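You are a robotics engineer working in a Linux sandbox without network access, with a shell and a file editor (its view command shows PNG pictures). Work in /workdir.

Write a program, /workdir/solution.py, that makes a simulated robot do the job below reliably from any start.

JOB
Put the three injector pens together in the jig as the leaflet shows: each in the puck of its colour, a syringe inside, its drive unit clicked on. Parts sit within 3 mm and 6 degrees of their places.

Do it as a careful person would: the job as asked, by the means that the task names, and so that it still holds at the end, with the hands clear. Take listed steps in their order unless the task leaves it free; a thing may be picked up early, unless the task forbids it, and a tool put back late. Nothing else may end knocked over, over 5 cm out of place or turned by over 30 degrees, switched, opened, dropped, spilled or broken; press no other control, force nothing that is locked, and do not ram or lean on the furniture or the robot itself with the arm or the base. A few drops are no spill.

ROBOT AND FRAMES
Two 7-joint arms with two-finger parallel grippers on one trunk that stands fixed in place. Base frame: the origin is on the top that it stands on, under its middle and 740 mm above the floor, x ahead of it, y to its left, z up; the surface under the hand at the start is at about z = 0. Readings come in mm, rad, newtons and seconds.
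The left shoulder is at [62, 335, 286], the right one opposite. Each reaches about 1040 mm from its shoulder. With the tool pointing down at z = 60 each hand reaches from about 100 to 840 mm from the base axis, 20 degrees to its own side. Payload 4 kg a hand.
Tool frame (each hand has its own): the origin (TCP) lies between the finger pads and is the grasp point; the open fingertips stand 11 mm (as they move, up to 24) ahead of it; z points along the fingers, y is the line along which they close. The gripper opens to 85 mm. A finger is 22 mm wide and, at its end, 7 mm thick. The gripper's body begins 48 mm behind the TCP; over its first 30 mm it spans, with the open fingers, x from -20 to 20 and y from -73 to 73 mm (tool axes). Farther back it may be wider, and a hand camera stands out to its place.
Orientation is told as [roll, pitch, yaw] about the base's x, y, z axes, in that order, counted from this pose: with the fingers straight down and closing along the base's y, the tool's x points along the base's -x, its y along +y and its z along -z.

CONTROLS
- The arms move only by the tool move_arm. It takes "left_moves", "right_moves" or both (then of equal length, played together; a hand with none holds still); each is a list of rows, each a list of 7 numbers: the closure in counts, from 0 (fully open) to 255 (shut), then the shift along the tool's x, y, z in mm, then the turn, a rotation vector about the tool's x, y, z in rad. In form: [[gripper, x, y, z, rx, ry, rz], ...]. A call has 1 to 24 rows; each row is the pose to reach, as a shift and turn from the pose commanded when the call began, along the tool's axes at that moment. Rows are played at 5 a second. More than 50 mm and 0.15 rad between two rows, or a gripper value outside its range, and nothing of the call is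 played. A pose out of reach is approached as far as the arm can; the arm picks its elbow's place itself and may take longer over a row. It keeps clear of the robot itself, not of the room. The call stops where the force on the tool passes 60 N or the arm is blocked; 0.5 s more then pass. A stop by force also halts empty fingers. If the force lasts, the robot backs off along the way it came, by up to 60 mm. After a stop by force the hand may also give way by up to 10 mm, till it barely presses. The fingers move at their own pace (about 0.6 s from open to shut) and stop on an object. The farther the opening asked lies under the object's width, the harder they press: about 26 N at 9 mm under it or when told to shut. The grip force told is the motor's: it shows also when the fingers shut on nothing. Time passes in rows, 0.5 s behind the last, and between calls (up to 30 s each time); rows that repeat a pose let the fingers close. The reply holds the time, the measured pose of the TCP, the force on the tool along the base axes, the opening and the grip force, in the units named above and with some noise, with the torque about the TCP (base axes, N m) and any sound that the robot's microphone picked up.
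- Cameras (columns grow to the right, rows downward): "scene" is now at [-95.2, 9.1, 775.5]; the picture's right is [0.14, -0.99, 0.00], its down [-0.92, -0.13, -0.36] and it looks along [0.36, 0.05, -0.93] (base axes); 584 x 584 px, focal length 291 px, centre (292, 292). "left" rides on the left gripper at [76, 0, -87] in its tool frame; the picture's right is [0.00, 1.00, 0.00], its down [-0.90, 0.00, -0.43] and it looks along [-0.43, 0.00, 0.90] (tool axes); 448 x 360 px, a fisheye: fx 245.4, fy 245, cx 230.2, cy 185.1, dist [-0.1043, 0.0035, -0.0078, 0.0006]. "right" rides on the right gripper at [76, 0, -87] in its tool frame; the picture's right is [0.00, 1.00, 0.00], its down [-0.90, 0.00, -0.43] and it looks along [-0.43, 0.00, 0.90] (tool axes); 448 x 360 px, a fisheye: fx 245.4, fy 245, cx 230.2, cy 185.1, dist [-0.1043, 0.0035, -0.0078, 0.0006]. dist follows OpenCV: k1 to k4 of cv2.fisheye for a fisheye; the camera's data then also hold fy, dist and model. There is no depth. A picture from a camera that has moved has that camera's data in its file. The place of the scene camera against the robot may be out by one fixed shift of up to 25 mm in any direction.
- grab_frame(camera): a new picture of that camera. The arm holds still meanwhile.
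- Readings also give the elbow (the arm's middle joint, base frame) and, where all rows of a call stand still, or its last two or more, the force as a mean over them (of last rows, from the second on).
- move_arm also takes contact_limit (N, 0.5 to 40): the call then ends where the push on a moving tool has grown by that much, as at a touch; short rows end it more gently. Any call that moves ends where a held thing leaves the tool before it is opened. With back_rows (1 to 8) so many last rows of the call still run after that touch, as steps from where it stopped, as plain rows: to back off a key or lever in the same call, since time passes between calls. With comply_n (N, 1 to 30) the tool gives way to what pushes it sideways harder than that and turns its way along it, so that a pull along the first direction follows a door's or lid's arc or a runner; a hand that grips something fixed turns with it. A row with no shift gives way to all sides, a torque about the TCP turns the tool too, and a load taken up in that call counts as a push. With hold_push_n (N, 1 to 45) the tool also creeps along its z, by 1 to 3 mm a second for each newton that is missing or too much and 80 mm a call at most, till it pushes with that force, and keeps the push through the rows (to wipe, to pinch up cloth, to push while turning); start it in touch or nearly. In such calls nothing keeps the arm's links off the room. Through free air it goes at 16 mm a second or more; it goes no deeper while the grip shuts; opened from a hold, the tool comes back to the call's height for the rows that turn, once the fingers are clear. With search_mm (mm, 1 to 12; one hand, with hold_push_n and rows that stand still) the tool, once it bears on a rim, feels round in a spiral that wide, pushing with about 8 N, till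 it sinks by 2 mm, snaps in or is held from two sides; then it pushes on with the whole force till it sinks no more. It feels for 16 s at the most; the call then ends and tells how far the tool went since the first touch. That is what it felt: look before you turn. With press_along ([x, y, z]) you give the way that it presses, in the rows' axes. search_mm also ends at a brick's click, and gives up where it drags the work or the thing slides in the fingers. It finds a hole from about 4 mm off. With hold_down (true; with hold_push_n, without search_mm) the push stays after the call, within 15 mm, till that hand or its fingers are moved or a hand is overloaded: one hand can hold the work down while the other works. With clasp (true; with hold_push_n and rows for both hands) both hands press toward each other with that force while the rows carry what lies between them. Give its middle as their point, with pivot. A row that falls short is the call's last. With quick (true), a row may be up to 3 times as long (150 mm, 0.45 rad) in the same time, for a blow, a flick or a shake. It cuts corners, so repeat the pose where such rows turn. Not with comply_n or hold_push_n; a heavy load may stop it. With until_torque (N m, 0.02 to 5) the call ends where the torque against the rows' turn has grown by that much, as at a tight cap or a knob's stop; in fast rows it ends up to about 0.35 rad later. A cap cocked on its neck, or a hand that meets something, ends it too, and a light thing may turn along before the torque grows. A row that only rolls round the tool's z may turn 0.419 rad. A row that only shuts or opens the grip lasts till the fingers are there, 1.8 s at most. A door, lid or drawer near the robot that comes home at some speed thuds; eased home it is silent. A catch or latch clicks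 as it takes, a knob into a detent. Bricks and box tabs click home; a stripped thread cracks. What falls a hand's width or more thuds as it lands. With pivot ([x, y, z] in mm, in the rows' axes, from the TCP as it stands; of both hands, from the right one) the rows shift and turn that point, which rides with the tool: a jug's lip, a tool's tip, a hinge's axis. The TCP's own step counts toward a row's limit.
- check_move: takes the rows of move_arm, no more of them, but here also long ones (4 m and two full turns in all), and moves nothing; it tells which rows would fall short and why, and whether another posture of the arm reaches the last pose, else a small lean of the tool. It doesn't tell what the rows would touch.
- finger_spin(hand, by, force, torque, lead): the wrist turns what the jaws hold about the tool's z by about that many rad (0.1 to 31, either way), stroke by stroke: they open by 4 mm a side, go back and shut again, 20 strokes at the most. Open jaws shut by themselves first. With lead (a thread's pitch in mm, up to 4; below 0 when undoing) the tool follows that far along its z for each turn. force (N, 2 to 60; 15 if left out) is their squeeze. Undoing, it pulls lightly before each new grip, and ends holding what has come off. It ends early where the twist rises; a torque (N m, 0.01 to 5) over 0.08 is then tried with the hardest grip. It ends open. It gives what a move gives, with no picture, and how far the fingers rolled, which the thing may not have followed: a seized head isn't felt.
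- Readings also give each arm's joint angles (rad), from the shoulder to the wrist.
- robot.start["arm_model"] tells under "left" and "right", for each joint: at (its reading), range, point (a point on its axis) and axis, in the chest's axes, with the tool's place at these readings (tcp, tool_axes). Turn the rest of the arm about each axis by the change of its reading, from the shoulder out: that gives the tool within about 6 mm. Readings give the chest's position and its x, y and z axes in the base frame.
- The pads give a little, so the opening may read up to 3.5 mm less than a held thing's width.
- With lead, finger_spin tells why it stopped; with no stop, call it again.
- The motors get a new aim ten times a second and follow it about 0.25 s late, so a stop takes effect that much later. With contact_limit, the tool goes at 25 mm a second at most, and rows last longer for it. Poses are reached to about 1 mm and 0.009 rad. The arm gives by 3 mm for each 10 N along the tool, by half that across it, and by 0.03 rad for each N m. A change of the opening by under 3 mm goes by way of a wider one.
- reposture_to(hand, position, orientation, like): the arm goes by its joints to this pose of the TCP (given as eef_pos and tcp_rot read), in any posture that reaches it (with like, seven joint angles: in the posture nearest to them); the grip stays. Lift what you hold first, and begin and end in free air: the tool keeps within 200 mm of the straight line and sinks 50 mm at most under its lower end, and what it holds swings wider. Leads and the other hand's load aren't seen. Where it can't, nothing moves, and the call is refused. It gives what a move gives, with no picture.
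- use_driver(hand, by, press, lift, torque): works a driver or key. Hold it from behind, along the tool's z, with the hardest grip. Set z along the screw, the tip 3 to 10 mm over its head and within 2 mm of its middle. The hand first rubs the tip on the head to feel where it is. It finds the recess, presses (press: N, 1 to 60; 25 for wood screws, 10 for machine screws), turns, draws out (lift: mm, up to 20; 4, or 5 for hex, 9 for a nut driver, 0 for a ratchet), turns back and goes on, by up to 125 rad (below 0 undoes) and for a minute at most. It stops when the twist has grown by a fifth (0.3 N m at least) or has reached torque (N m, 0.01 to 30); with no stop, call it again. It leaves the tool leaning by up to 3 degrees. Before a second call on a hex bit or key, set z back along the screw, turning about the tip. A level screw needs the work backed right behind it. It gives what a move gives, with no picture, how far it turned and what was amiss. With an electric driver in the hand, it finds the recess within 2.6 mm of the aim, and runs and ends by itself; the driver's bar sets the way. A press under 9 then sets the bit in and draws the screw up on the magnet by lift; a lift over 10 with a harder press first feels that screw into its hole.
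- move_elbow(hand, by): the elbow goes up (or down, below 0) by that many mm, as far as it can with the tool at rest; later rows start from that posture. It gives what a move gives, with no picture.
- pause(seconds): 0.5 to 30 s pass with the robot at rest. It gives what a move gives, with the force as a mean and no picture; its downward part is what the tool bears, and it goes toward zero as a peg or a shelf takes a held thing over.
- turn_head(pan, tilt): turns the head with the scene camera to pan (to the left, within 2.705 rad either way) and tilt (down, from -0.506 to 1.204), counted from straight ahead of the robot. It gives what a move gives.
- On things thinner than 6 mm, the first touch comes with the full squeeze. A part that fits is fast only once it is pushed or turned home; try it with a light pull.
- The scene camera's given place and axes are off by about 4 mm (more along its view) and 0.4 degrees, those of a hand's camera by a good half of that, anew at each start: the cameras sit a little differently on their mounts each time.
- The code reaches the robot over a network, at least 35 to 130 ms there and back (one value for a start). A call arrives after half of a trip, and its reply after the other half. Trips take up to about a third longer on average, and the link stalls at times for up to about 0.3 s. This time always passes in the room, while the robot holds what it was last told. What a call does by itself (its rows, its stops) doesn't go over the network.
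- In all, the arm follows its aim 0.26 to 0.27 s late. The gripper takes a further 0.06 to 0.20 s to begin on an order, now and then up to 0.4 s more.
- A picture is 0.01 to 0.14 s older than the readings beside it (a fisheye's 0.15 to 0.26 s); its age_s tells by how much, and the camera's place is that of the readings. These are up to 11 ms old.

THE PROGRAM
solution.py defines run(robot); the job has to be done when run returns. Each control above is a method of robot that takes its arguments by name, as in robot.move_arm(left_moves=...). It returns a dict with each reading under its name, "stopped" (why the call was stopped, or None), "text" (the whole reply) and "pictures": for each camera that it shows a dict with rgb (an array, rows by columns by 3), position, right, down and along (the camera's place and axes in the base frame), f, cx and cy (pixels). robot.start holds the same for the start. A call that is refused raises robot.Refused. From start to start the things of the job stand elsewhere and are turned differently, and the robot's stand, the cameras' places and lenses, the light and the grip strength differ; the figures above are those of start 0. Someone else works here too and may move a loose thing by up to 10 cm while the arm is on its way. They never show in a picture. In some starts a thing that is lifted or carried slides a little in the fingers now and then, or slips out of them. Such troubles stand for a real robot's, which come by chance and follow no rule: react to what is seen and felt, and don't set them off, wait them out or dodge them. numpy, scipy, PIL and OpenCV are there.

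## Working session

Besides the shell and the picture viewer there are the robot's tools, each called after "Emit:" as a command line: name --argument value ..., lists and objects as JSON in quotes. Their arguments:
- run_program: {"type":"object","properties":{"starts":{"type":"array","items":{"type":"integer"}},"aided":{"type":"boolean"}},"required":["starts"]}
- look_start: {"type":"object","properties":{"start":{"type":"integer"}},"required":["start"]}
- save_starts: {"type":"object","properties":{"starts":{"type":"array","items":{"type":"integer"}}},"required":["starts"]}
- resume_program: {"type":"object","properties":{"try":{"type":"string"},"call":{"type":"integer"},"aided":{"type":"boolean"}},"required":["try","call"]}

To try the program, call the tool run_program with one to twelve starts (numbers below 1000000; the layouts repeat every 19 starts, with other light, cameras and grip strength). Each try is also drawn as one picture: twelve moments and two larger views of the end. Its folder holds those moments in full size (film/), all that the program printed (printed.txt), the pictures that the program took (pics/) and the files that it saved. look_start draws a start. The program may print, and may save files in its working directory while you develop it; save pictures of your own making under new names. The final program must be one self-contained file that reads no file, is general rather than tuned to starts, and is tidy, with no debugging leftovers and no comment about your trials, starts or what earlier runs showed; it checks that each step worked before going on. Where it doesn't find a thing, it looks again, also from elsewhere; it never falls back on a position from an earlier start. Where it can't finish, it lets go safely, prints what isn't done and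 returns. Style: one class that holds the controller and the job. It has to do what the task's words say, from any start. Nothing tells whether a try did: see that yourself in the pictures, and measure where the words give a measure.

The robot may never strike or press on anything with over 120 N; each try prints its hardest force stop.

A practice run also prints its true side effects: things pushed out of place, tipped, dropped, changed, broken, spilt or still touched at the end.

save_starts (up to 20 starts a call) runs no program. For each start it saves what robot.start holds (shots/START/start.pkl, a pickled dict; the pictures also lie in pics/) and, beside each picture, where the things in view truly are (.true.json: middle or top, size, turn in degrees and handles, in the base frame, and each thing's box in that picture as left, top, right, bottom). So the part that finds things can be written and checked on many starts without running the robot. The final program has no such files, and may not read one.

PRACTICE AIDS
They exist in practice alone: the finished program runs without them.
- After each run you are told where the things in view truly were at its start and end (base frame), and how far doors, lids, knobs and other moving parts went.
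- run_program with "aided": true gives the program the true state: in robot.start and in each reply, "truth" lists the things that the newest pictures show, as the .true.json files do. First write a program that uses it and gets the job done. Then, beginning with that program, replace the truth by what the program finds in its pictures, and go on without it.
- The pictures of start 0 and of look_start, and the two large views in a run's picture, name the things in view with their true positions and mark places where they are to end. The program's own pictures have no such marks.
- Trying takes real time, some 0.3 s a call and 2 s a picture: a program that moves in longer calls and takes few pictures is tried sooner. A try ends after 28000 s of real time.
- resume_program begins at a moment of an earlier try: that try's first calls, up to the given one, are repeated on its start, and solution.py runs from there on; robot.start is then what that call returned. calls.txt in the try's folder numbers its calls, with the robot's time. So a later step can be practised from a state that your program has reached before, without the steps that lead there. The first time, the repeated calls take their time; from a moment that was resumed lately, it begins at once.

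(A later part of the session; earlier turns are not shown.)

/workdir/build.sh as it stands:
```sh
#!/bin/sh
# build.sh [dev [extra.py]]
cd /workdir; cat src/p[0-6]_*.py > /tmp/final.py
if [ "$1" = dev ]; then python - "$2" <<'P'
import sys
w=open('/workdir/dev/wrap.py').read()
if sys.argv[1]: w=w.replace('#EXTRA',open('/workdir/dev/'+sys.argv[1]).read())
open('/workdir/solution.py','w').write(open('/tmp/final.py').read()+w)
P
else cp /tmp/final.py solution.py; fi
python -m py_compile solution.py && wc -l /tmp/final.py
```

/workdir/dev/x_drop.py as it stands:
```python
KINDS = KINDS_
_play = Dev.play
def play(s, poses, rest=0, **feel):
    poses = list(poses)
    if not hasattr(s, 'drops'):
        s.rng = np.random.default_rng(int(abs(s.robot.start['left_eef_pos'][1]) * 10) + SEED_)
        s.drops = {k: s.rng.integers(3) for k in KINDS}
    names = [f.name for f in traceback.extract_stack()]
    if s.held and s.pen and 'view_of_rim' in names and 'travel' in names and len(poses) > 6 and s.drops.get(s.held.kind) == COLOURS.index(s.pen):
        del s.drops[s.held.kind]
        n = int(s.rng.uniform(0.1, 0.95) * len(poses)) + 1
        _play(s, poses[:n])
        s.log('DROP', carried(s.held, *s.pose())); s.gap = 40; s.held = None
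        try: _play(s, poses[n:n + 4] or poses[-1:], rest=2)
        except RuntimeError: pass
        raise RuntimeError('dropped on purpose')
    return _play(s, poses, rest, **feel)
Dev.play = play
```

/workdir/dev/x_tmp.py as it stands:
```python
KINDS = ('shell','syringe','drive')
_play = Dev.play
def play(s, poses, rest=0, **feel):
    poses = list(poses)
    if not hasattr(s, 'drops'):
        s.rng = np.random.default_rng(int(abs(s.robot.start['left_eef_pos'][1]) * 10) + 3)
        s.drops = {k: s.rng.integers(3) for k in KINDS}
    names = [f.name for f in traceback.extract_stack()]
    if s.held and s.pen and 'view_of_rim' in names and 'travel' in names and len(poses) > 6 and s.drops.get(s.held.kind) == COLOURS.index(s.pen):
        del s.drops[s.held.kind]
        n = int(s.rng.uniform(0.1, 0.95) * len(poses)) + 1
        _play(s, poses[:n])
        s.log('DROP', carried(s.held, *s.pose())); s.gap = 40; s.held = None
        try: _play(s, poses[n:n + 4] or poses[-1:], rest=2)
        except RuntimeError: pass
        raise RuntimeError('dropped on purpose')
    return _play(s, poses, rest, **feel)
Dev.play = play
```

```bash
cd /workdir && cat src/p5*.py
```

```text
    # ------------------------------------------------------------------ finding

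    @staticmethod
    def spread(view, heights, paint):
        """Maps of the table at these heights: what `paint` makes of a view, and whether it shows the place."""
        size, coarse, free = TABLE.shape[1::-1], cv2.resize(TABLE, None, fx=0.25, fy=0.25), view.image[..., 3:]
        layers = np.float32(np.dstack([paint(tones(view.image)), np.ones_like(free)]) * free)
        return np.array([sample(layers, cv2.resize(project(view, coarse + UP * z), size)) for z in heights])

    def merge(self, views, heights, paint):
        """The mean of the views' maps. It fades where few of them show the place."""
        total = sum(self.spread(view, heights, paint) for view in views)
        return total[..., :-1] / (total[..., -1:] + 0.4)

    def change_maps(self, views, heights):
        """How much each place differs from the first survey, with each view held against the one most like it."""
        total = 0
        for view in views:
            before = min(self.first_views, default=changed(view, image=np.ones_like(view.image)),
                         key=lambda other: norm(other.place - view.place) + 100 * norm(other.axes - view.axes).max())
            now, then = (self.spread(seen, heights, lambda tone: tone) for seen in (view, before))
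            total = total + (now - then * np.float32((1, 1, 1, 0))) * (now * then > 0.98)[..., 3:]
        return norm(total[..., :3] * (0.25, 1, 1)) / (total[..., 3] + 0.7)

    def colour_maps(self, views, heights, colour):
        """How much the views agree on finding this colour at each place and height."""
        maps = self.merge(views, heights, lambda tone: likeness(tone, np.float32(LOOK[colour])))
        return [votes[..., 0] * (self.before_leaflet(TABLE + UP * z) > 8) for votes, z in zip(maps, heights)]

    @staticmethod
    def respond(votes, stencil, size, yaw):
        """How a map responds to a stencil, a function of two lengths, at each place."""
        x, y = np.meshgrid(*[np.arange(-size, size + 1, CELL)] * 2)
        return cv2.filter2D(votes, -1, np.float32(stencil(x * np.cos(yaw) + y * np.sin(yaw), y * np.cos(yaw) - x * np.sin(yaw))))

    @staticmethod
    def peaks(maps, count, apart):
        """The strongest separate peaks of a stack of table maps, as (layer, place)."""
        best, layer, found = np.max(maps, 0).ravel(), np.argmax(maps, 0).ravel(), []
        places = TABLE.reshape(-1, 3)
        for _ in range(count):
            index = best.argmax()
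            found.append((layer[index], places[index]))
            best[norm(places - places[index]) < apart] = -np.inf
        return found

    def match(self, votes, stencil, size, yaws):
        """The place and the yaw at which a stencil fits a map best."""
        for _ in range(2):
            layer, place = self.peaks([self.respond(votes, stencil, size, yaw) for yaw in yaws], 1, 0)[0]
            yaw, yaws = yaws[layer], yaws[layer] + np.radians(np.arange(-4, 5))
        return place, yaw

    def find_leaflet(self, views):
        """The leaflet's lower edge: paper behind a line of its width, and none before or beside it."""
        paper = self.merge(views, [0], lambda tone: np.clip((tone[..., 1] - tone[..., 2]) / 0.2, 0, 1) * (tone[..., 0] > -0.1))

        def edge(x, y):
            return (abs(x) < 14) * np.where(abs(y) < LEAFLET.half_width, np.sign(x), -1.0 * (x > 0))

        foot, yaw = self.match(paper[0, ..., 0], edge, 250, np.radians(np.arange(-18, 19, 6)))
        self.leaflet = Record(foot=foot, yaw=yaw)

    def find_wall(self, views):
        """The wall stands behind the leaflet, where the blue mat ends."""
        blue = self.merge(views, [0], lambda tone: tone[..., 1] - tone[..., 2] < 0.1)[0, ..., 0].sum(0)
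        ahead = TABLE[0, 3:-3, 0]
        self.wall = ahead[((blue[:-6] - blue[6:]) * (ahead > self.leaflet.foot[0] + 120)).argmax()] - 20

    def find_boards(self, views):
        """The two dark boards with their holders, and the jig's plate under the pucks."""
        dark = self.merge(views, [BOARD], lambda tone: np.clip((tone[..., 1] - tone[..., 2]) / 0.1, 0, 1) * (tone[..., 0] < -0.2))
        dark = dark[0, ..., 0] * (self.before_leaflet(TABLE) > 0)
        first, _, last = feet = [puck.foot for puck in self.pucks.values()]
        self.slabs, self.holders = [(np.mean(feet, axis=0), bearing(last - first), (136, 40), PLATE)], []
        for half, rows in BOARDS:
            def board(x, y):
                outside = np.maximum(abs(x) - half[0], abs(y) - half[1])
                return (outside < 12) * np.where(outside > -12, -np.sign(outside), 0.2)

            centre, yaw = self.match(dark, board, 145, np.radians(np.arange(0, 180, 6)))
            self.slabs.append((centre, yaw, half, BOARD))
            ways = [[upright(kind, None, centre + frame(yaw) @ (along, way * across, BOARD))
                     for kind, across in rows.items() for along in (-HOLDER_PITCH, 0, HOLDER_PITCH)] for way in (1, -1)]
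            self.holders += max(ways, key=lambda holders: sum(self.refine(holder, views, 2 * SLIDING, rounds=4).score
                                                              for holder in holders if holder.kind in OUTLINE))
            dark[(abs((TABLE - centre) @ frame(yaw))[..., :2] < half).all(-1)] = 0

    def find_pucks(self, views):
        """Rough places of the pucks: the best ring of each colour at the height of their tops."""
        for colour in COLOURS:
            votes = self.colour_maps(views, [RIM["shell"]], colour)[0]
            place, _ = self.match(votes, lambda x, y: abs(np.hypot(x, y) - 17) < 5.5, 25, [0])
            self.pucks[colour] = self.refine(upright("puck", colour, place + UP * PLATE), views, 3 * SLIDING)
            if self.pucks[colour].score < SEEN:
                raise RuntimeError(f"the {colour} puck is not seen")

    def calibrate(self, views):
        """Fit how the working hand's camera truly sits, and the pucks' places, to its views of the jig."""
        top, sightings = UP * LENGTH["puck"], []
        for view in views:
            for index, puck in enumerate(self.pucks.values()):
                rim = puck.foot + top + 26 * level(YAWS[::3])
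                clear = sample(view.image, project(view, rim[None]))[..., 3].mean() > 0.8
                if clear and unit(view.place - puck.foot)[2] > 0.65:
                    seen = self.refine(puck, [view], 3 * SLIDING)
                    if seen.score > SEEN:
                        sightings.append((view, index, project(view, seen.foot + top)))
        if len(sightings) < 6:
            raise RuntimeError("too few clear sights of the pucks")
        usual = np.repeat([2.0, 0.004], 3)

        def misfit(x):
            feet = np.c_[x[6:].reshape(3, 2), [PLATE] * 3]
            for view in views:
                self.aim(view, x[:6] * usual)
            errors = [project(view, feet[index] + top) - pixel for view, index, pixel in sightings]
            return np.concatenate([*errors, 0.12 * x[:6]])

        def slopes(x):
            return np.stack([(misfit(x + step) - misfit(x - step)) / 0.4 for step in 0.2 * np.eye(12)], 1)

        start = np.concatenate([np.zeros(6), *(puck.foot[:2] for puck in self.pucks.values())])
        fit = least_squares(misfit, start, slopes, loss="soft_l1", f_scale=0.2)
        self.mount[self.hand] = fit.x[:6] * usual
        for view in views:
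            self.aim(view, self.mount[self.hand])
        for puck, place in zip(self.pucks.values(), fit.x[6:].reshape(3, 2)):
            puck.foot = np.array([*place, PLATE])

    def best_guess(self, part, along, axes, views):
        """A rough fit of a part that rests on something, with that point of its length where its foot is given."""
        feet = part.foot - axes * along
        lowest = feet[:, 2] + np.minimum(axes[:, 2], 0) * LENGTH[part.kind] - RADIUS[part.kind] * norm(axes[:, :2])
        feet[:, 2] -= lowest - np.clip(lowest, 0, BOARD)
        views = self.nearest(views, part.foot)
        index = self.score(part, feet, axes, views, 0.4 * RADIUS[part.kind]).argmax()
        return self.refine(changed(part, foot=feet[index], axis=axes[index]), views, 4 * np.tile(np.eye(3), 2), rounds=4)

    def best_fits(self, guesses, views, count):
        """Full fits of the best guesses. What lies in the leaflet's face is one of its drawings."""
        def real(part):
            ends = part.foot + np.outer((0, LENGTH[part.kind]), part.axis)
            return self.before_leaflet(ends).min() > RADIUS[part.kind] - 4 and -3 < ends[:, 2].min() < 45

        guesses = sorted(filter(real, guesses), key=lambda guess: -guess.score)[:count]
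        return list(filter(real, (self.fit_freely(guess, views, 2.5) for guess in guesses)))

    def find_coloured(self, kind, colour, views):
        """Fits of a shell or drive unit to the spots of its colour, however it may rest there."""
        heights = (11, 22, 38, 64, 75)
        maps = [cv2.GaussianBlur(votes, (0, 0), 2) for votes in self.colour_maps(views, heights, colour)]
        fallen = np.vstack([unit(level(YAWS) + rise * UP) for rise in (-0.5, -0.2, 0, 0.2, 0.5, 1)])
        guesses = [self.best_guess(upright(kind, colour, place + UP * heights[layer]), np.mean(BAND[kind]), axes, views)
                   for layer, place in self.peaks(maps, 6, 20) for axes in (UP[None], -UP[None], fallen)]
        return self.best_fits(guesses, views, 2)

    def find_askew(self, colour, views):
        """A fit of a drive unit as sitting askew on the neck of its pen."""
        drive = upright("drive", colour, seated("drive", self.pucks[colour]).foot + 5 * UP)
        axes = np.vstack([unit(UP + lean * level(YAWS)) for lean in (0.15, 0.3, 0.45)])
        scores = self.score(drive, drive.foot + 0 * axes, axes, self.nearest(views, middle(drive)), 3.0)
        return self.fit_freely(changed(drive, axis=axes[scores.argmax()]), views, 2.5)

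    def find_fallen_syringes(self, views):
        """Fits of a syringe to streaks of its size that were not there in the first survey."""
        def streak(x, y):
            return (abs(x) < 36) * ((abs(y) < 4) - 0.5 * (abs(abs(y) - 12) < 4))

        def new(part):
            return self.score(part, part.foot[None], part.axis[None], self.nearest(self.first_views, middle(part))) < 0.6 * part.score

        heights, yaws, maps, guesses = (6, 17), YAWS / 2, [], []
        on_mat = (TABLE[..., 0] < self.wall) & (abs(TABLE[..., 1] - self.slabs[0][0][1]) < MAT)
        for height, change in zip(heights, self.change_maps(views, heights)):
            within = on_mat & (self.before_leaflet(TABLE + UP * height) > (0 if self.first_views else 20))
            maps += [self.respond(np.minimum(change, 0.12) * within, streak, 40, yaw) for yaw in yaws]
        for layer, place in self.peaks(maps, 10, 30):
            height, way = heights[layer // len(yaws)], level(yaws[layer % len(yaws)])
            along, rise = (grid.reshape(-1, 1) for grid in np.meshgrid(np.arange(28, 53, 4), np.linspace(-0.3, 0.3, 5)))
            guesses += [self.best_guess(upright("syringe", None, place + UP * height), along, unit(sign * way + rise * UP), views)
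                        for sign in (1, -1)]
        return self.best_fits(filter(new, guesses), views, 5)

    def search(self, kind, colour, views):
        """Fits of such a part anywhere in the views, beside the things that are already found."""
        views = [self.without(view, [*self.pucks.values(), *self.fitted.values(), *self.loose]) for view in views]
        if not colour:
            return self.find_fallen_syringes(views)
        askew = [self.find_askew(colour, views)] if kind == "drive" and ("shell", colour) in self.fitted else []
        return askew + self.find_coloured(kind, colour, views)

    def lacking(self, kind, colour):
        """How many parts of this kind and colour are neither fitted nor found."""
        return (1 if colour else 3) - sum((part.kind, part.colour) == (kind, colour) for part in (*self.fitted.values(), *self.loose))

    def adopt(self, fits):
        """Take the best of these fits for the parts that are lacking."""
        for part in sorted(fits, key=lambda part: -part.score):
            apart = not any(overlap(part, other) for other in (*self.fitted.values(), *self.loose))
            if apart and self.lacking(part.kind, part.colour) and self.has_its_colour(part, self.views):
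                self.loose.append(part)

    def check_pens(self):
        """See what is in the pucks. Gives the drive units that sit on their pens without having clicked."""
        known, self.fitted, unclicked = self.fitted, {}, []
        for colour, puck in self.pucks.items():
            shell, drive = (self.refine(seated(kind, puck), self.views, SLIDING, 0.002) for kind in ("shell", "drive"))
            capped = drive.score > SEEN and self.has_its_colour(drive, self.views)
            if capped or shell.score > SEEN:
                self.fitted["shell", colour] = seated("shell", puck) if capped else shell
                if capped or ("syringe", colour) in known or colour == self.pen and not self.neck_is_open(shell, self.views):
                    self.fitted["syringe", colour] = seated("syringe", puck)
            if capped and colour in self.clicked:
                self.fitted["drive", colour] = drive
            elif capped:
                unclicked.append(drive)
        return unclicked

    def find_parts(self, convincing):
        """Find all parts: in the pens, in the holders, where they last were, or else anywhere."""
        guesses = [upright(kind, colour, holder.foot) for kind, colour in SORTS for holder in self.holders
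                   if (kind, holder.kind) in (("shell", "cup"), ("syringe", "tube"))]
        fits = self.check_pens() + [self.measure(part, self.views) for part in self.loose]
        fits += [self.stand(guess, self.views) for guess in guesses if self.has_its_colour(guess, self.views)]
        self.loose = []
        self.adopt(part for part in fits if part.score > SURE)
        for sorts in (SORTS[:-1], SORTS[-1:]):
            fits += [part for sort in sorts if self.lacking(*sort) for part in self.search(*sort, self.views)]
            self.adopt(part for part in fits if (part.kind, part.colour) in sorts and convincing(part))

    def look_closer(self):
        """Look from all round at each part that lies or is hardly seen, and find the parts anew."""
        spots = []

        def examined(part):
            return any(norm(middle(part) - spot) < 45 for spot in spots)

        for _ in range(5):
            self.find_parts(lambda part: part.score > (SEEN if examined(part) else SEEN / 2))
            doubtful = [part for part in self.loose if (part.axis[2] < 1 or part.score < SURE) and not examined(part)]
            if not doubtful:
                break
            spots.append(middle(doubtful[0]))
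            self.views += self.look_round(spots[-1])
        self.loose = [part for part in self.loose if part.score > SEEN]

    def survey(self, again=False):
        """Look over the table and find everything.

        The second hand is spared if the first sees all. When looking again, both look, from other places.
        """
        stray = self.random.uniform((-20, 0, -0.4), (0, 50, 0.4)) * again
        self.views = []
        for hand in sorted(SIDE, key=lambda hand: hand != self.hand):
            if self.views and self.first_views and not again:
                self.find_parts(lambda part: part.score > SURE)
                if not any(self.lacking(*sort) for sort in SORTS):
                    break
            self.use(hand)
            self.gap = 0.0
            views = self.look_from(self.station(x + stray[0], y - np.sign(y) * stray[1], z, yaw + stray[2])
                                   for x, y, z, yaw in SURVEY)
            self.find_leaflet(self.views + views)
            self.find_wall(self.views + views)
            if not self.mount:
                self.find_pucks(views)
            views += self.look_at_jig()
            if hand not in self.mount:
                self.calibrate(views)
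            self.views += views
            self.find_boards(self.views)
        self.look_closer()
        self.first_views = self.first_views or [self.without(view, self.loose, 8.0) for view in self.views]
```

```bash
cd /workdir && cat src/p6*.py
```

```text
    # ------------------------------------------------------------------ handling

    def holding(self):
        return bool(self.held) and self.reading("finger_gap") > 4

    def foot_height(self):
        return carried(self.held, *self.pose()).foot[2]

    def upright_at(self, foot, axes):
        """The pose nearest to these axes in which the held part is upright with its foot there."""
        axes = turn(swing(axes @ self.held.axis, UP)) @ axes
        return foot - axes @ self.held.foot, axes

    def replace(self, part, by=None):
        self.loose = [other for other in self.loose if other is not part] + [by] * bool(by)
        return by

    def inspect(self, part):
        """Look at a fallen part from all round, and find how it lies."""
        self.views = self.look_round(middle(part))
        self.replace(part)
        fits = [self.fit_freely(guess, self.views, 2.5) for guess in (part, reversed_part(part))]
        fits += [fit for fit in self.search(part.kind, part.colour, self.views) if norm(middle(fit) - middle(part)) < 110]
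        seen = max(fits, key=lambda fit: fit.score)
        if seen.score < SEEN:
            raise RuntimeError(f"the {part.kind} is not where it seemed to be")
        return self.replace(part, seen)

    def reach_for(self, part, plan, beyond=0.0):
        """Bring the open fingers to the part, following it with the camera. Gives the part as last seen."""
        self.use(plan.hand)
        self.gap, grip, axes, views = plan.grip.gap, plan.grip, plan.axes, []
        self.travel(plan.place + UP * 60, axes)
        for far in (True, False):
            views.append(self.look())
            seen = self.measure(part, views)
            if seen.score < SEEN or norm(middle(seen) - middle(part)) > 7:
                raise RuntimeError(f"the {part.kind} is no longer where it was seen")
            part = self.replace(part, seen)
            axes = turn(swing(axes @ grip.axis, part.axis)) @ axes
            place = part.foot - axes @ grip.foot
            if far:
                self.line(place + UP * 45, axes)
            if far or norm(place - self.pose()[0]) > 0.8:
                if self.line(place + UP * beyond * far, axes, step=5, rest=1, contact_limit=3):
                    if self.pose()[0][2] - place[2] > 2.5:
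                        raise RuntimeError(f"the fingers met something on the way to the {part.kind}")
                    self.rise(1.0)
        return part

    def pick(self, part, plan):
        """Grip the part and lift it. After a failure, the fingers go deeper for a part of uncertain height."""
        part, grip = self.reach_for(part, plan), plan.grip
        deeper = 0 if part.settled else min(2 * sum(self.unease.values()), 5)
        if deeper and self.rise(-deeper, step=2, rest=1, contact_limit=3):
            self.rise(1.0)
        self.set_fingers(0.0)
        if not grip.width - 4 < self.reading("finger_gap") < grip.width + 5:
            self.set_fingers(grip.gap)
            raise RuntimeError(f"the fingers did not close on the {part.kind}")
        self.held = changed(grip, foot=in_tool(part, *self.pose()).foot * (1, 0, 1), firm=part.settled)
        self.replace(part)
        self.rise(45, step=9)

    def rake(self, part, plan):
        """Press lightly on a fallen part with the fingertips astride it, and draw it into the open."""
        part = self.reach_for(part, plan, 6.0)
        self.press(3)
        self.line(self.aimed[0] + plan.shift, step=4, hold_push_n=3, press_along=(-self.aimed[1][2]).tolist())
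        self.rise(40, step=8)
        return self.replace(part, changed(part, foot=part.foot + plan.shift))

    def let_go(self):
        """Open the fingers, lift them off, and give the part's pose."""
        part = carried(self.held, *self.pose())
        self.set_fingers(self.held.gap)
        self.held = None
        self.rise(60, step=15, rest=1)
        return Record(kind=part.kind, colour=part.colour, foot=part.foot, axis=part.axis, holder=None)

    def set_down(self, goals):
        """Stand or lay the held part on the open table."""
        place, axes, goal = self.plan_put(goals)
        self.travel(place + UP * 70, axes)
        views = [self.look()]
        self.rise(-25, rest=1)
        self.measure_held(views + [self.look()])
        part = carried(self.held, place, axes)
        if goal.upright:
            place, axes = self.upright_at(part.foot * (1, 1, 0), axes)
        self.line(place + UP * 25, axes)
        if not self.line(place - UP * 15, step=2, contact_limit=2):
            raise RuntimeError(f"the {part.kind} did not come to rest on the table")
        part = self.let_go()
        part = self.stand(part, [self.look()]) if goal.upright else part
        self.loose.append(part)
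        if goal.upright and part.score < SEEN:
            raise RuntimeError(f"the {part.kind} did not stay standing")
        return part

    def advance(self, part, moves, seat=None):
        """Pick the part up for its seat, or else stand it in the open, lay it there or draw it there.

        Gives the part as it then rests, or None once it is held. Easy moves come first, the less so the more
        moves have been made with it. If it is hemmed in, a neighbour is moved away instead.
        """
        if part.axis[2] < 1:
            part = self.inspect(part)
        lies, grips = part.axis[2] < 0.95, self.grips(part)
        options = [(grips, self.free_spots(part, upright, 9 if upright else 5))
                   for upright in (True, False)[part.kind == "syringe":]]
        if seat and (part.kind == "syringe" or not lies):
            # The camera cannot tell how a part swivels in the fingers if it sees it square from the side.
            options.insert(0, ([grip for grip in grips if grip.pitch > -0.6], [seat]))
        for limit in (EASY * (1 + moves) + 2 * max(self.unease.values()), BLOCKED)[not lies:]:
            for grips, goals in options:
                plan = self.plan(part, grips, goals, limit)
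                if plan:
                    self.pick(part, plan)
                    return None if goals[0] is seat else self.set_down(goals)
            plan = self.plan_rake(part) if lies else None
            if plan and (plan.gain > 2 or limit == BLOCKED):
                return self.rake(part, plan)
            neighbours = [other for other in self.loose if other is not part and spacing(part, other) < 45
                          and (limit == BLOCKED or other.axis[2] == 1 and other.kind != "syringe")]
            if seat and neighbours:
                self.advance(min(neighbours, key=lambda other: spacing(part, other)), moves)
                return part
        raise RuntimeError(f"no way to grip the {part.kind}")

    # ------------------------------------------------------------------ the job

    def seat(self, kind):
        """The goal of a part of this kind in the pen in work."""
        place = np.array([*self.pucks[self.pen].foot[:2], SEAT[kind]])
        return Record(place=place, upright=True, rim=RIM[kind], cost=0)

    def view_of_rim(self, rim, axes, height):
        """A view with the held part so high over the rim, and just so far aside that it does not hide it."""
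        place, axes = self.upright_at(rim + UP * height, axes)
        shifts = np.reshape(np.arange(0, 80, 8)[:, None, None] * level(YAWS[::3]), (-1, 3))
        spheres = self.spheres()
        rays, around = unit((rim - place - shifts) @ axes - LENS), spheres[:, :3] - LENS
        hidden = (norm(np.cross(rays[:, None], around)) < spheres[:, 3] + 0.06 * norm(around)) & (spheres[:, 2] > -90)
        costs = self.strain(place + shifts, np.array([axes] * len(shifts)), self.held.width)[self.hand]
        hidden = hidden.any(1) | (shifts @ axes[:, 0] > 1)
        place = place + shifts[(costs + EASY * hidden + norm(shifts) / 10 + abs(shifts @ axes[:, 1]) / 20).argmin()]
        if norm(place - self.aimed[0]) < 45 and norm(rotvec(axes @ self.aimed[1].T)) < 0.7:
            self.line(place, axes, rest=1)
        else:
            self.travel(place, axes)
        return self.look()

    def line_up(self, kind):
        """Bring the held part to its pen and measure both. Gives the pen's axis and the tool's axes, or None."""
        goal = self.seat(kind)
        base = self.pucks[self.pen] if kind == "shell" else self.fitted["shell", self.pen]
        axes = self.plan_put([goal])[1]
        rim = np.array([*goal.place[:2], goal.rim])
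        for _ in range(3):
            views = [self.view_of_rim(rim, axes, height) for height in (68, 45)]
            axes = self.upright_at(rim, axes)[1]
            if not self.measure_held(views):
                return None
            if norm(self.upright_at(rim, axes)[1] - axes).max() < 0.08:
                break
        seen = self.measure(base, [self.without(view, [carried(self.held, *view.hand)]) for view in views])
        if seen.score < 0.7 * SEEN or norm((seen.foot - rim)[:2]) > 6:
            return None
        self.line(*self.upright_at(seen.foot * (1, 1, 0) + UP * (goal.rim + 25), axes), step=12)
        return seen.foot * (1, 1, 0), axes

    def put_shell_in(self, centre, axes):
        self.settle(*self.upright_at(centre + UP * (RIM["shell"] + 5), axes))
        self.line(*self.upright_at(centre + UP * (SEAT["shell"] - 3), axes), step=4, contact_limit=3)
        if self.foot_height() > SEAT["shell"] + 6:
            self.press(8, search_mm=4)
        return self.foot_height() < RIM["shell"] - 12

    def feed(self, centre, axes, height, depth, sway):
        """Lower the held part from that height toward that depth, and that far to one side if it meets something."""
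        for offset in (0 * X, Y, -Y, X, -X):
            spot = centre + sway * axes @ offset * (1, 1, 0)
            self.settle(*self.upright_at(spot + UP * height, axes))
            self.line(*self.upright_at(spot + UP * depth, axes), step=5, contact_limit=2.5)
            if self.foot_height() < depth + 5:
                return True
            height = min(self.foot_height() + 5, RIM[self.held.kind] + 5)
            self.rise(5)
        return False

    def put_syringe_in(self, centre, axes):
        """Dip the syringe's cap into the neck, and lower it as far as the fingers allow.

        It swivels aside at a touch too light to be felt, so a picture has to show that the cap is inside.
        """
        dipped, straight = RIM["syringe"] - 15, self.held
        if not self.feed(centre, axes, RIM["syringe"] + 5, dipped, 1.8):
            return False
        self.held = changed(straight, firm=False)
        inside = self.measure_held([self.look()]) and norm((carried(self.held, *self.pose()).foot - centre)[:2]) < 6.5
        self.held = straight
        return inside and self.feed(centre, axes, dipped, self.release_height(straight, self.seat("syringe")), 1.0)

    def put_drive_on(self, centre, axes):
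        """Hook the tilted drive unit's bore over the neck, right it, and push it home."""
        rim = centre + UP * RIM["drive"]
        _, axes = self.upright_at(rim, axes)
        sides = level(YAWS[::3])
        turns = turn(0.49 * np.cross(UP, sides)) @ axes
        places = rim - turns @ self.held.foot
        side = sides[(self.strain(places, turns, 2 * RADIUS["drive"])[self.hand] + turns[:, 2, 2]).argmin()]
        lip = self.held.foot + BORE * side @ axes  # the low edge of the bore, in the tool frame

        def hooked(out, height, tilt):
            turned = turn(0.49 * tilt * np.cross(UP, side)) @ axes
            return rim + side * (NECK + out) + UP * height - turned @ lip, turned

        self.line(*hooked(4, 10, 1), rest=1)
        self.line(*hooked(4, 10, 1))
        height = -3.5
        if self.line(*hooked(4, height, 1), step=3, contact_limit=2):
            place, turned = self.pose()
            height = (place + turned @ lip - rim)[2] + 0.6
        self.play([hooked(out, height, 1) for out in (2, 0, -1.5, -3)], rest=1, contact_limit=4)
        self.play([hooked(-3, height - (height + 3.5) * t, 1 - t) for t in np.arange(1, 11) / 10], rest=1, contact_limit=4)
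        self.line(*hooked(0, -14, 0), step=2, contact_limit=4)
        if self.foot_height() > SEAT["drive"] + 7.5:
            return False
        for force in (16, 24, 32):
            self.press(force)
            if self.pen in self.clicked:
                break
        self.rise(force * 0.25)
        return self.pen in self.clicked or self.shell_follows()

    def shell_follows(self):
        """Try the drive unit with a short pull, and see whether the shell comes along."""
        self.rise(14, step=4, rest=1)
        shell = self.fitted["shell", self.pen]
        view = self.without(self.look(), [carried(self.held, *self.pose())])
        stayed, followed = self.score(shell, shell.foot + np.outer((0, 14), UP), np.array([UP, UP]), [view])
        if followed > stayed:
            self.clicked.add(self.pen)
            self.rise(-15, step=3, contact_limit=4)
        return followed > stayed

    def confirm(self, part):
        """Check in a picture that a part which has been let go is in its place. Gives it as seen, or None."""
        if part.kind == "syringe":
            poses = [stop.pose for stop in self.viewpoints(self.hand, part.foot + UP * LENGTH["syringe"], (180,) * 5)]
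            views = self.look_from(sorted(poses, key=lambda pose: norm(pose[1] - self.aimed[1]).max())[:1]) or [self.look()]
            return None if self.neck_is_open(self.measure(self.fitted["shell", self.pen], views), views) else part
        seen = self.measure(part, [self.look()])
        return seen if seen.score > SEEN and norm(seen.foot - part.foot) < 4 else None

    def fetch(self, kind):
        """Pick up the part of this kind for the pen in work, in a grip that can put it in."""
        parts = [part for part in self.loose if part.kind == kind and part.colour in (None, self.pen)]
        if not parts:
            raise RuntimeError(f"no {kind} is seen")
        fallen_first = sum(self.unease.values()) < 4
        part = min(parts, key=lambda part: ((part.axis[2] < 1) != fallen_first, part.foot[0]))
        for moves in range(7):
            part = self.advance(part, moves, self.seat(kind))
            if not part:
                return
        raise RuntimeError(f"no grip found that puts the {kind} in")

    def fit(self, kind):
        """Fit the part of this kind to the pen in work."""
        if (kind, self.pen) in self.fitted:
            return
        if kind != "shell":
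            self.fit(STEPS[STEPS.index(kind) - 1])
        self.fetch(kind)
        put_in = {"shell": self.put_shell_in, "syringe": self.put_syringe_in, "drive": self.put_drive_on}[kind]
        for _ in range(5):
            lined_up = self.line_up(kind)
            if lined_up and put_in(*lined_up):
                break
            self.rise(max(RIM[kind] + 25 - self.foot_height(), 0), step=8)
            self.held.firm = self.held.firm and not lined_up
            self.unease[self.hand] += 0.7
        else:
            raise RuntimeError(f"the {kind} does not go in")
        self.let_go()
        part = self.confirm(seated(kind, self.pucks[self.pen]))
        if not part:
            raise RuntimeError(f"the {kind} is not seen in its place")
        self.fitted[kind, self.pen] = part

    def make_room(self):
        """Stand up the drive units that lie, and move away those that crowd a puck."""
        for part in list(self.loose):
            crowds = min(norm((middle(part) - puck.foot)[:2]) for puck in self.pucks.values()) < 58
            if part.kind == "drive" and (crowds or part.axis[2] < 1):
                for moves in range(5):
                    part = self.advance(part, moves)
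                    if part.axis[2] == 1:
                        break

    def withdraw(self):
        """Take the hand up out of the way, with anything that it still holds set down on the table."""
        self.aimed = self.pose()
        if not self.holding():
            self.held, self.gap = None, max(self.gap, float(self.reading("finger_gap")))
        elif self.held.kind == "drive" and self.held.colour in self.clicked:
            self.let_go()
        self.rise(max(215 - self.aimed[0][2], 0), step=15)
        if self.held:
            part = carried(self.held, *self.aimed)
            goals = [changed(goal, cost=goal.cost + EASY) for goal in self.free_spots(part, False, 9)]
            self.set_down(goals + self.free_spots(part, True, 9 * (part.kind != "syringe")))

    def persist(self, step, *arguments, tries=6):
        """Do a step. After each mishap, get clear, survey the table and try again."""
        for attempt in range(tries):
            try:
                if self.unsure:
                    self.withdraw()
                    self.survey(again=attempt > 1)
                self.unsure = False
                step(*arguments)
                self.unease = dict.fromkeys(SIDE, 0.0)
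                return True
            except (RuntimeError, ValueError, self.robot.Refused) as mishap:
                print(f"Mishap: {mishap}")
                self.unsure = True
                self.unease[self.hand] += 1.0
        return False

    def begin(self):
        """Bring both arms to their waiting places and survey the table."""
        if self.first_views:
            return
        for hand in SIDE:
            self.hand = hand
            self.aimed = self.pose()
            self.unfold()
            self.park()
        self.survey()

    def review(self):
        """Look the pens over, and do again what is not as it was left."""
        done, self.views = list(self.fitted), self.look_at_jig()
        self.check_pens()
        if any(step not in self.fitted for step in done):
            self.survey()
            for kind, self.pen in done:
                self.fit(kind)

    def finish(self):
        """Leave both hands empty and clear."""
        self.withdraw()
        self.park()

    def assemble(self):
        if self.persist(self.begin, tries=3):
            self.persist(self.make_room, tries=3)
            pens = COLOURS
            for kind in STEPS:
                for self.pen in pens * 2:
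                    if (kind, self.pen) not in self.fitted:
                        self.persist(self.fit, kind)
                pens = [colour for colour in pens if (kind, colour) in self.fitted]
            self.persist(self.review, tries=2)
        for _ in range(3):
            self.unsure = False
            if self.persist(self.finish, tries=1):
                break
        missing = [f"{colour} {kind}" for kind in STEPS for colour in COLOURS if (kind, colour) not in self.fitted]
        print("Not fitted: " + ", ".join(missing) if missing else "All three pens are assembled.")


def run(robot):
    PenAssembler(robot).assemble()
```

```bash
cd /workdir && cat dev/ed.py dev/mk.sh && cp -r src dev/src_v7 && awk 'length>126 {print FILENAME": "FNR": "length": "$0}' src/*.py
```

```text
def edit(file,*pairs):
    f=open('/workdir/src/'+file).read()
    for a,b in pairs:
        assert f.count(a)==1, (f.count(a),a)
        f=f.replace(a,b)
    open('/workdir/src/'+file,'w').write(f)
def between(file,a,b,new):
    f=open('/workdir/src/'+file).read(); i=f.index(a); j=f.index(b,i+1) if b else len(f)
    open('/workdir/src/'+file,'w').write(f[:i]+new+f[j:])
#!/bin/sh
# mk.sh "kinds" seed
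cd /workdir; sed "s/KINDS_/$1/; s/SEED_/$2/" dev/x_drop.py > dev/x_tmp.py; ./build.sh dev x_tmp.py
src/p2_motion.py: 152: 132:         self.line((SHOULDER[self.hand] + 350 * level(bearing(self.aimed[0] - SHOULDER[self.hand]))) * (1, 1, 0) + 380 * UP, step=30)
src/p3_plan.py: 81: 133:             return [self.grip(part, pitch, along, depth * UP, width=width, gap=width + spare, cost=5 * abs(pitch) + 2 * pitch + cost)
src/p3_plan.py: 146: 127:                 costs = costs + grip.cost + np.min(put_costs[hand]) + 0.1 * abs(roll) + self.unease[hand] + (hand != self.hand)
src/p3_plan.py: 155: 128:         holds = [self.corner_grip(part, pitch, length / 2 + along, -0.8, 1.2 * radius, 2 * abs(np.cos(pitch)) + abs(along) / 20)
src/p3_plan.py: 169: 127:             return sum(min(12, *map(np.min, take[2].values())) for take in takes) + norm(shift) / 60 + 2 * self.random.random()
src/p3_plan.py: 196: 140:         costs += (norm(places - (300, 0, 0)) + norm(places - part.foot)) / 300 + sum(self.unease.values()) * self.random.random(len(places))
src/p3_plan.py: 198: 129:         costs += sum(8 * (norm(places - middle(other)) < 110) for other in self.loose if other is not part and other.axis[2] < 1)
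src/p3_plan.py: 203: 134:             goals.append(Record(place=place, upright=upright, rim=0, cost=cost, retake=None if upright else self.retake(part, place)))
src/p3_plan.py: 210: 129:         offsets, extras, pitches = (grid.ravel() for grid in np.meshgrid(np.linspace(-0.6, 0.6, 7), (0, 40, 80), (0, 0.3, -0.3)))
src/p4_vision.py: 153: 131:         seen = np.mean([tones(sample(view.image, project(view, core[None])))[0] for view in self.nearest(views, core[38])], axis=0)
src/p5_find.py: 35: 129:         return cv2.filter2D(votes, -1, np.float32(stencil(x * np.cos(yaw) + y * np.sin(yaw), y * np.cos(yaw) - x * np.sin(yaw))))
src/p5_find.py: 57: 127:         paper = self.merge(views, [0], lambda tone: np.clip((tone[..., 1] - tone[..., 2]) / 0.2, 0, 1) * (tone[..., 0] > -0.1))
src/p5_find.py: 73: 130:         dark = self.merge(views, [BOARD], lambda tone: np.clip((tone[..., 1] - tone[..., 2]) / 0.1, 0, 1) * (tone[..., 0] < -0.2))
src/p5_find.py: 172: 134:             return self.score(part, part.foot[None], part.axis[None], self.nearest(self.first_views, middle(part))) < 0.6 * part.score
src/p5_find.py: 182: 130:             guesses += [self.best_guess(upright("syringe", None, place + UP * height), along, unit(sign * way + rise * UP), views)
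src/p5_find.py: 196: 134:         return (1 if colour else 3) - sum((part.kind, part.colour) == (kind, colour) for part in (*self.fitted.values(), *self.loose))
```

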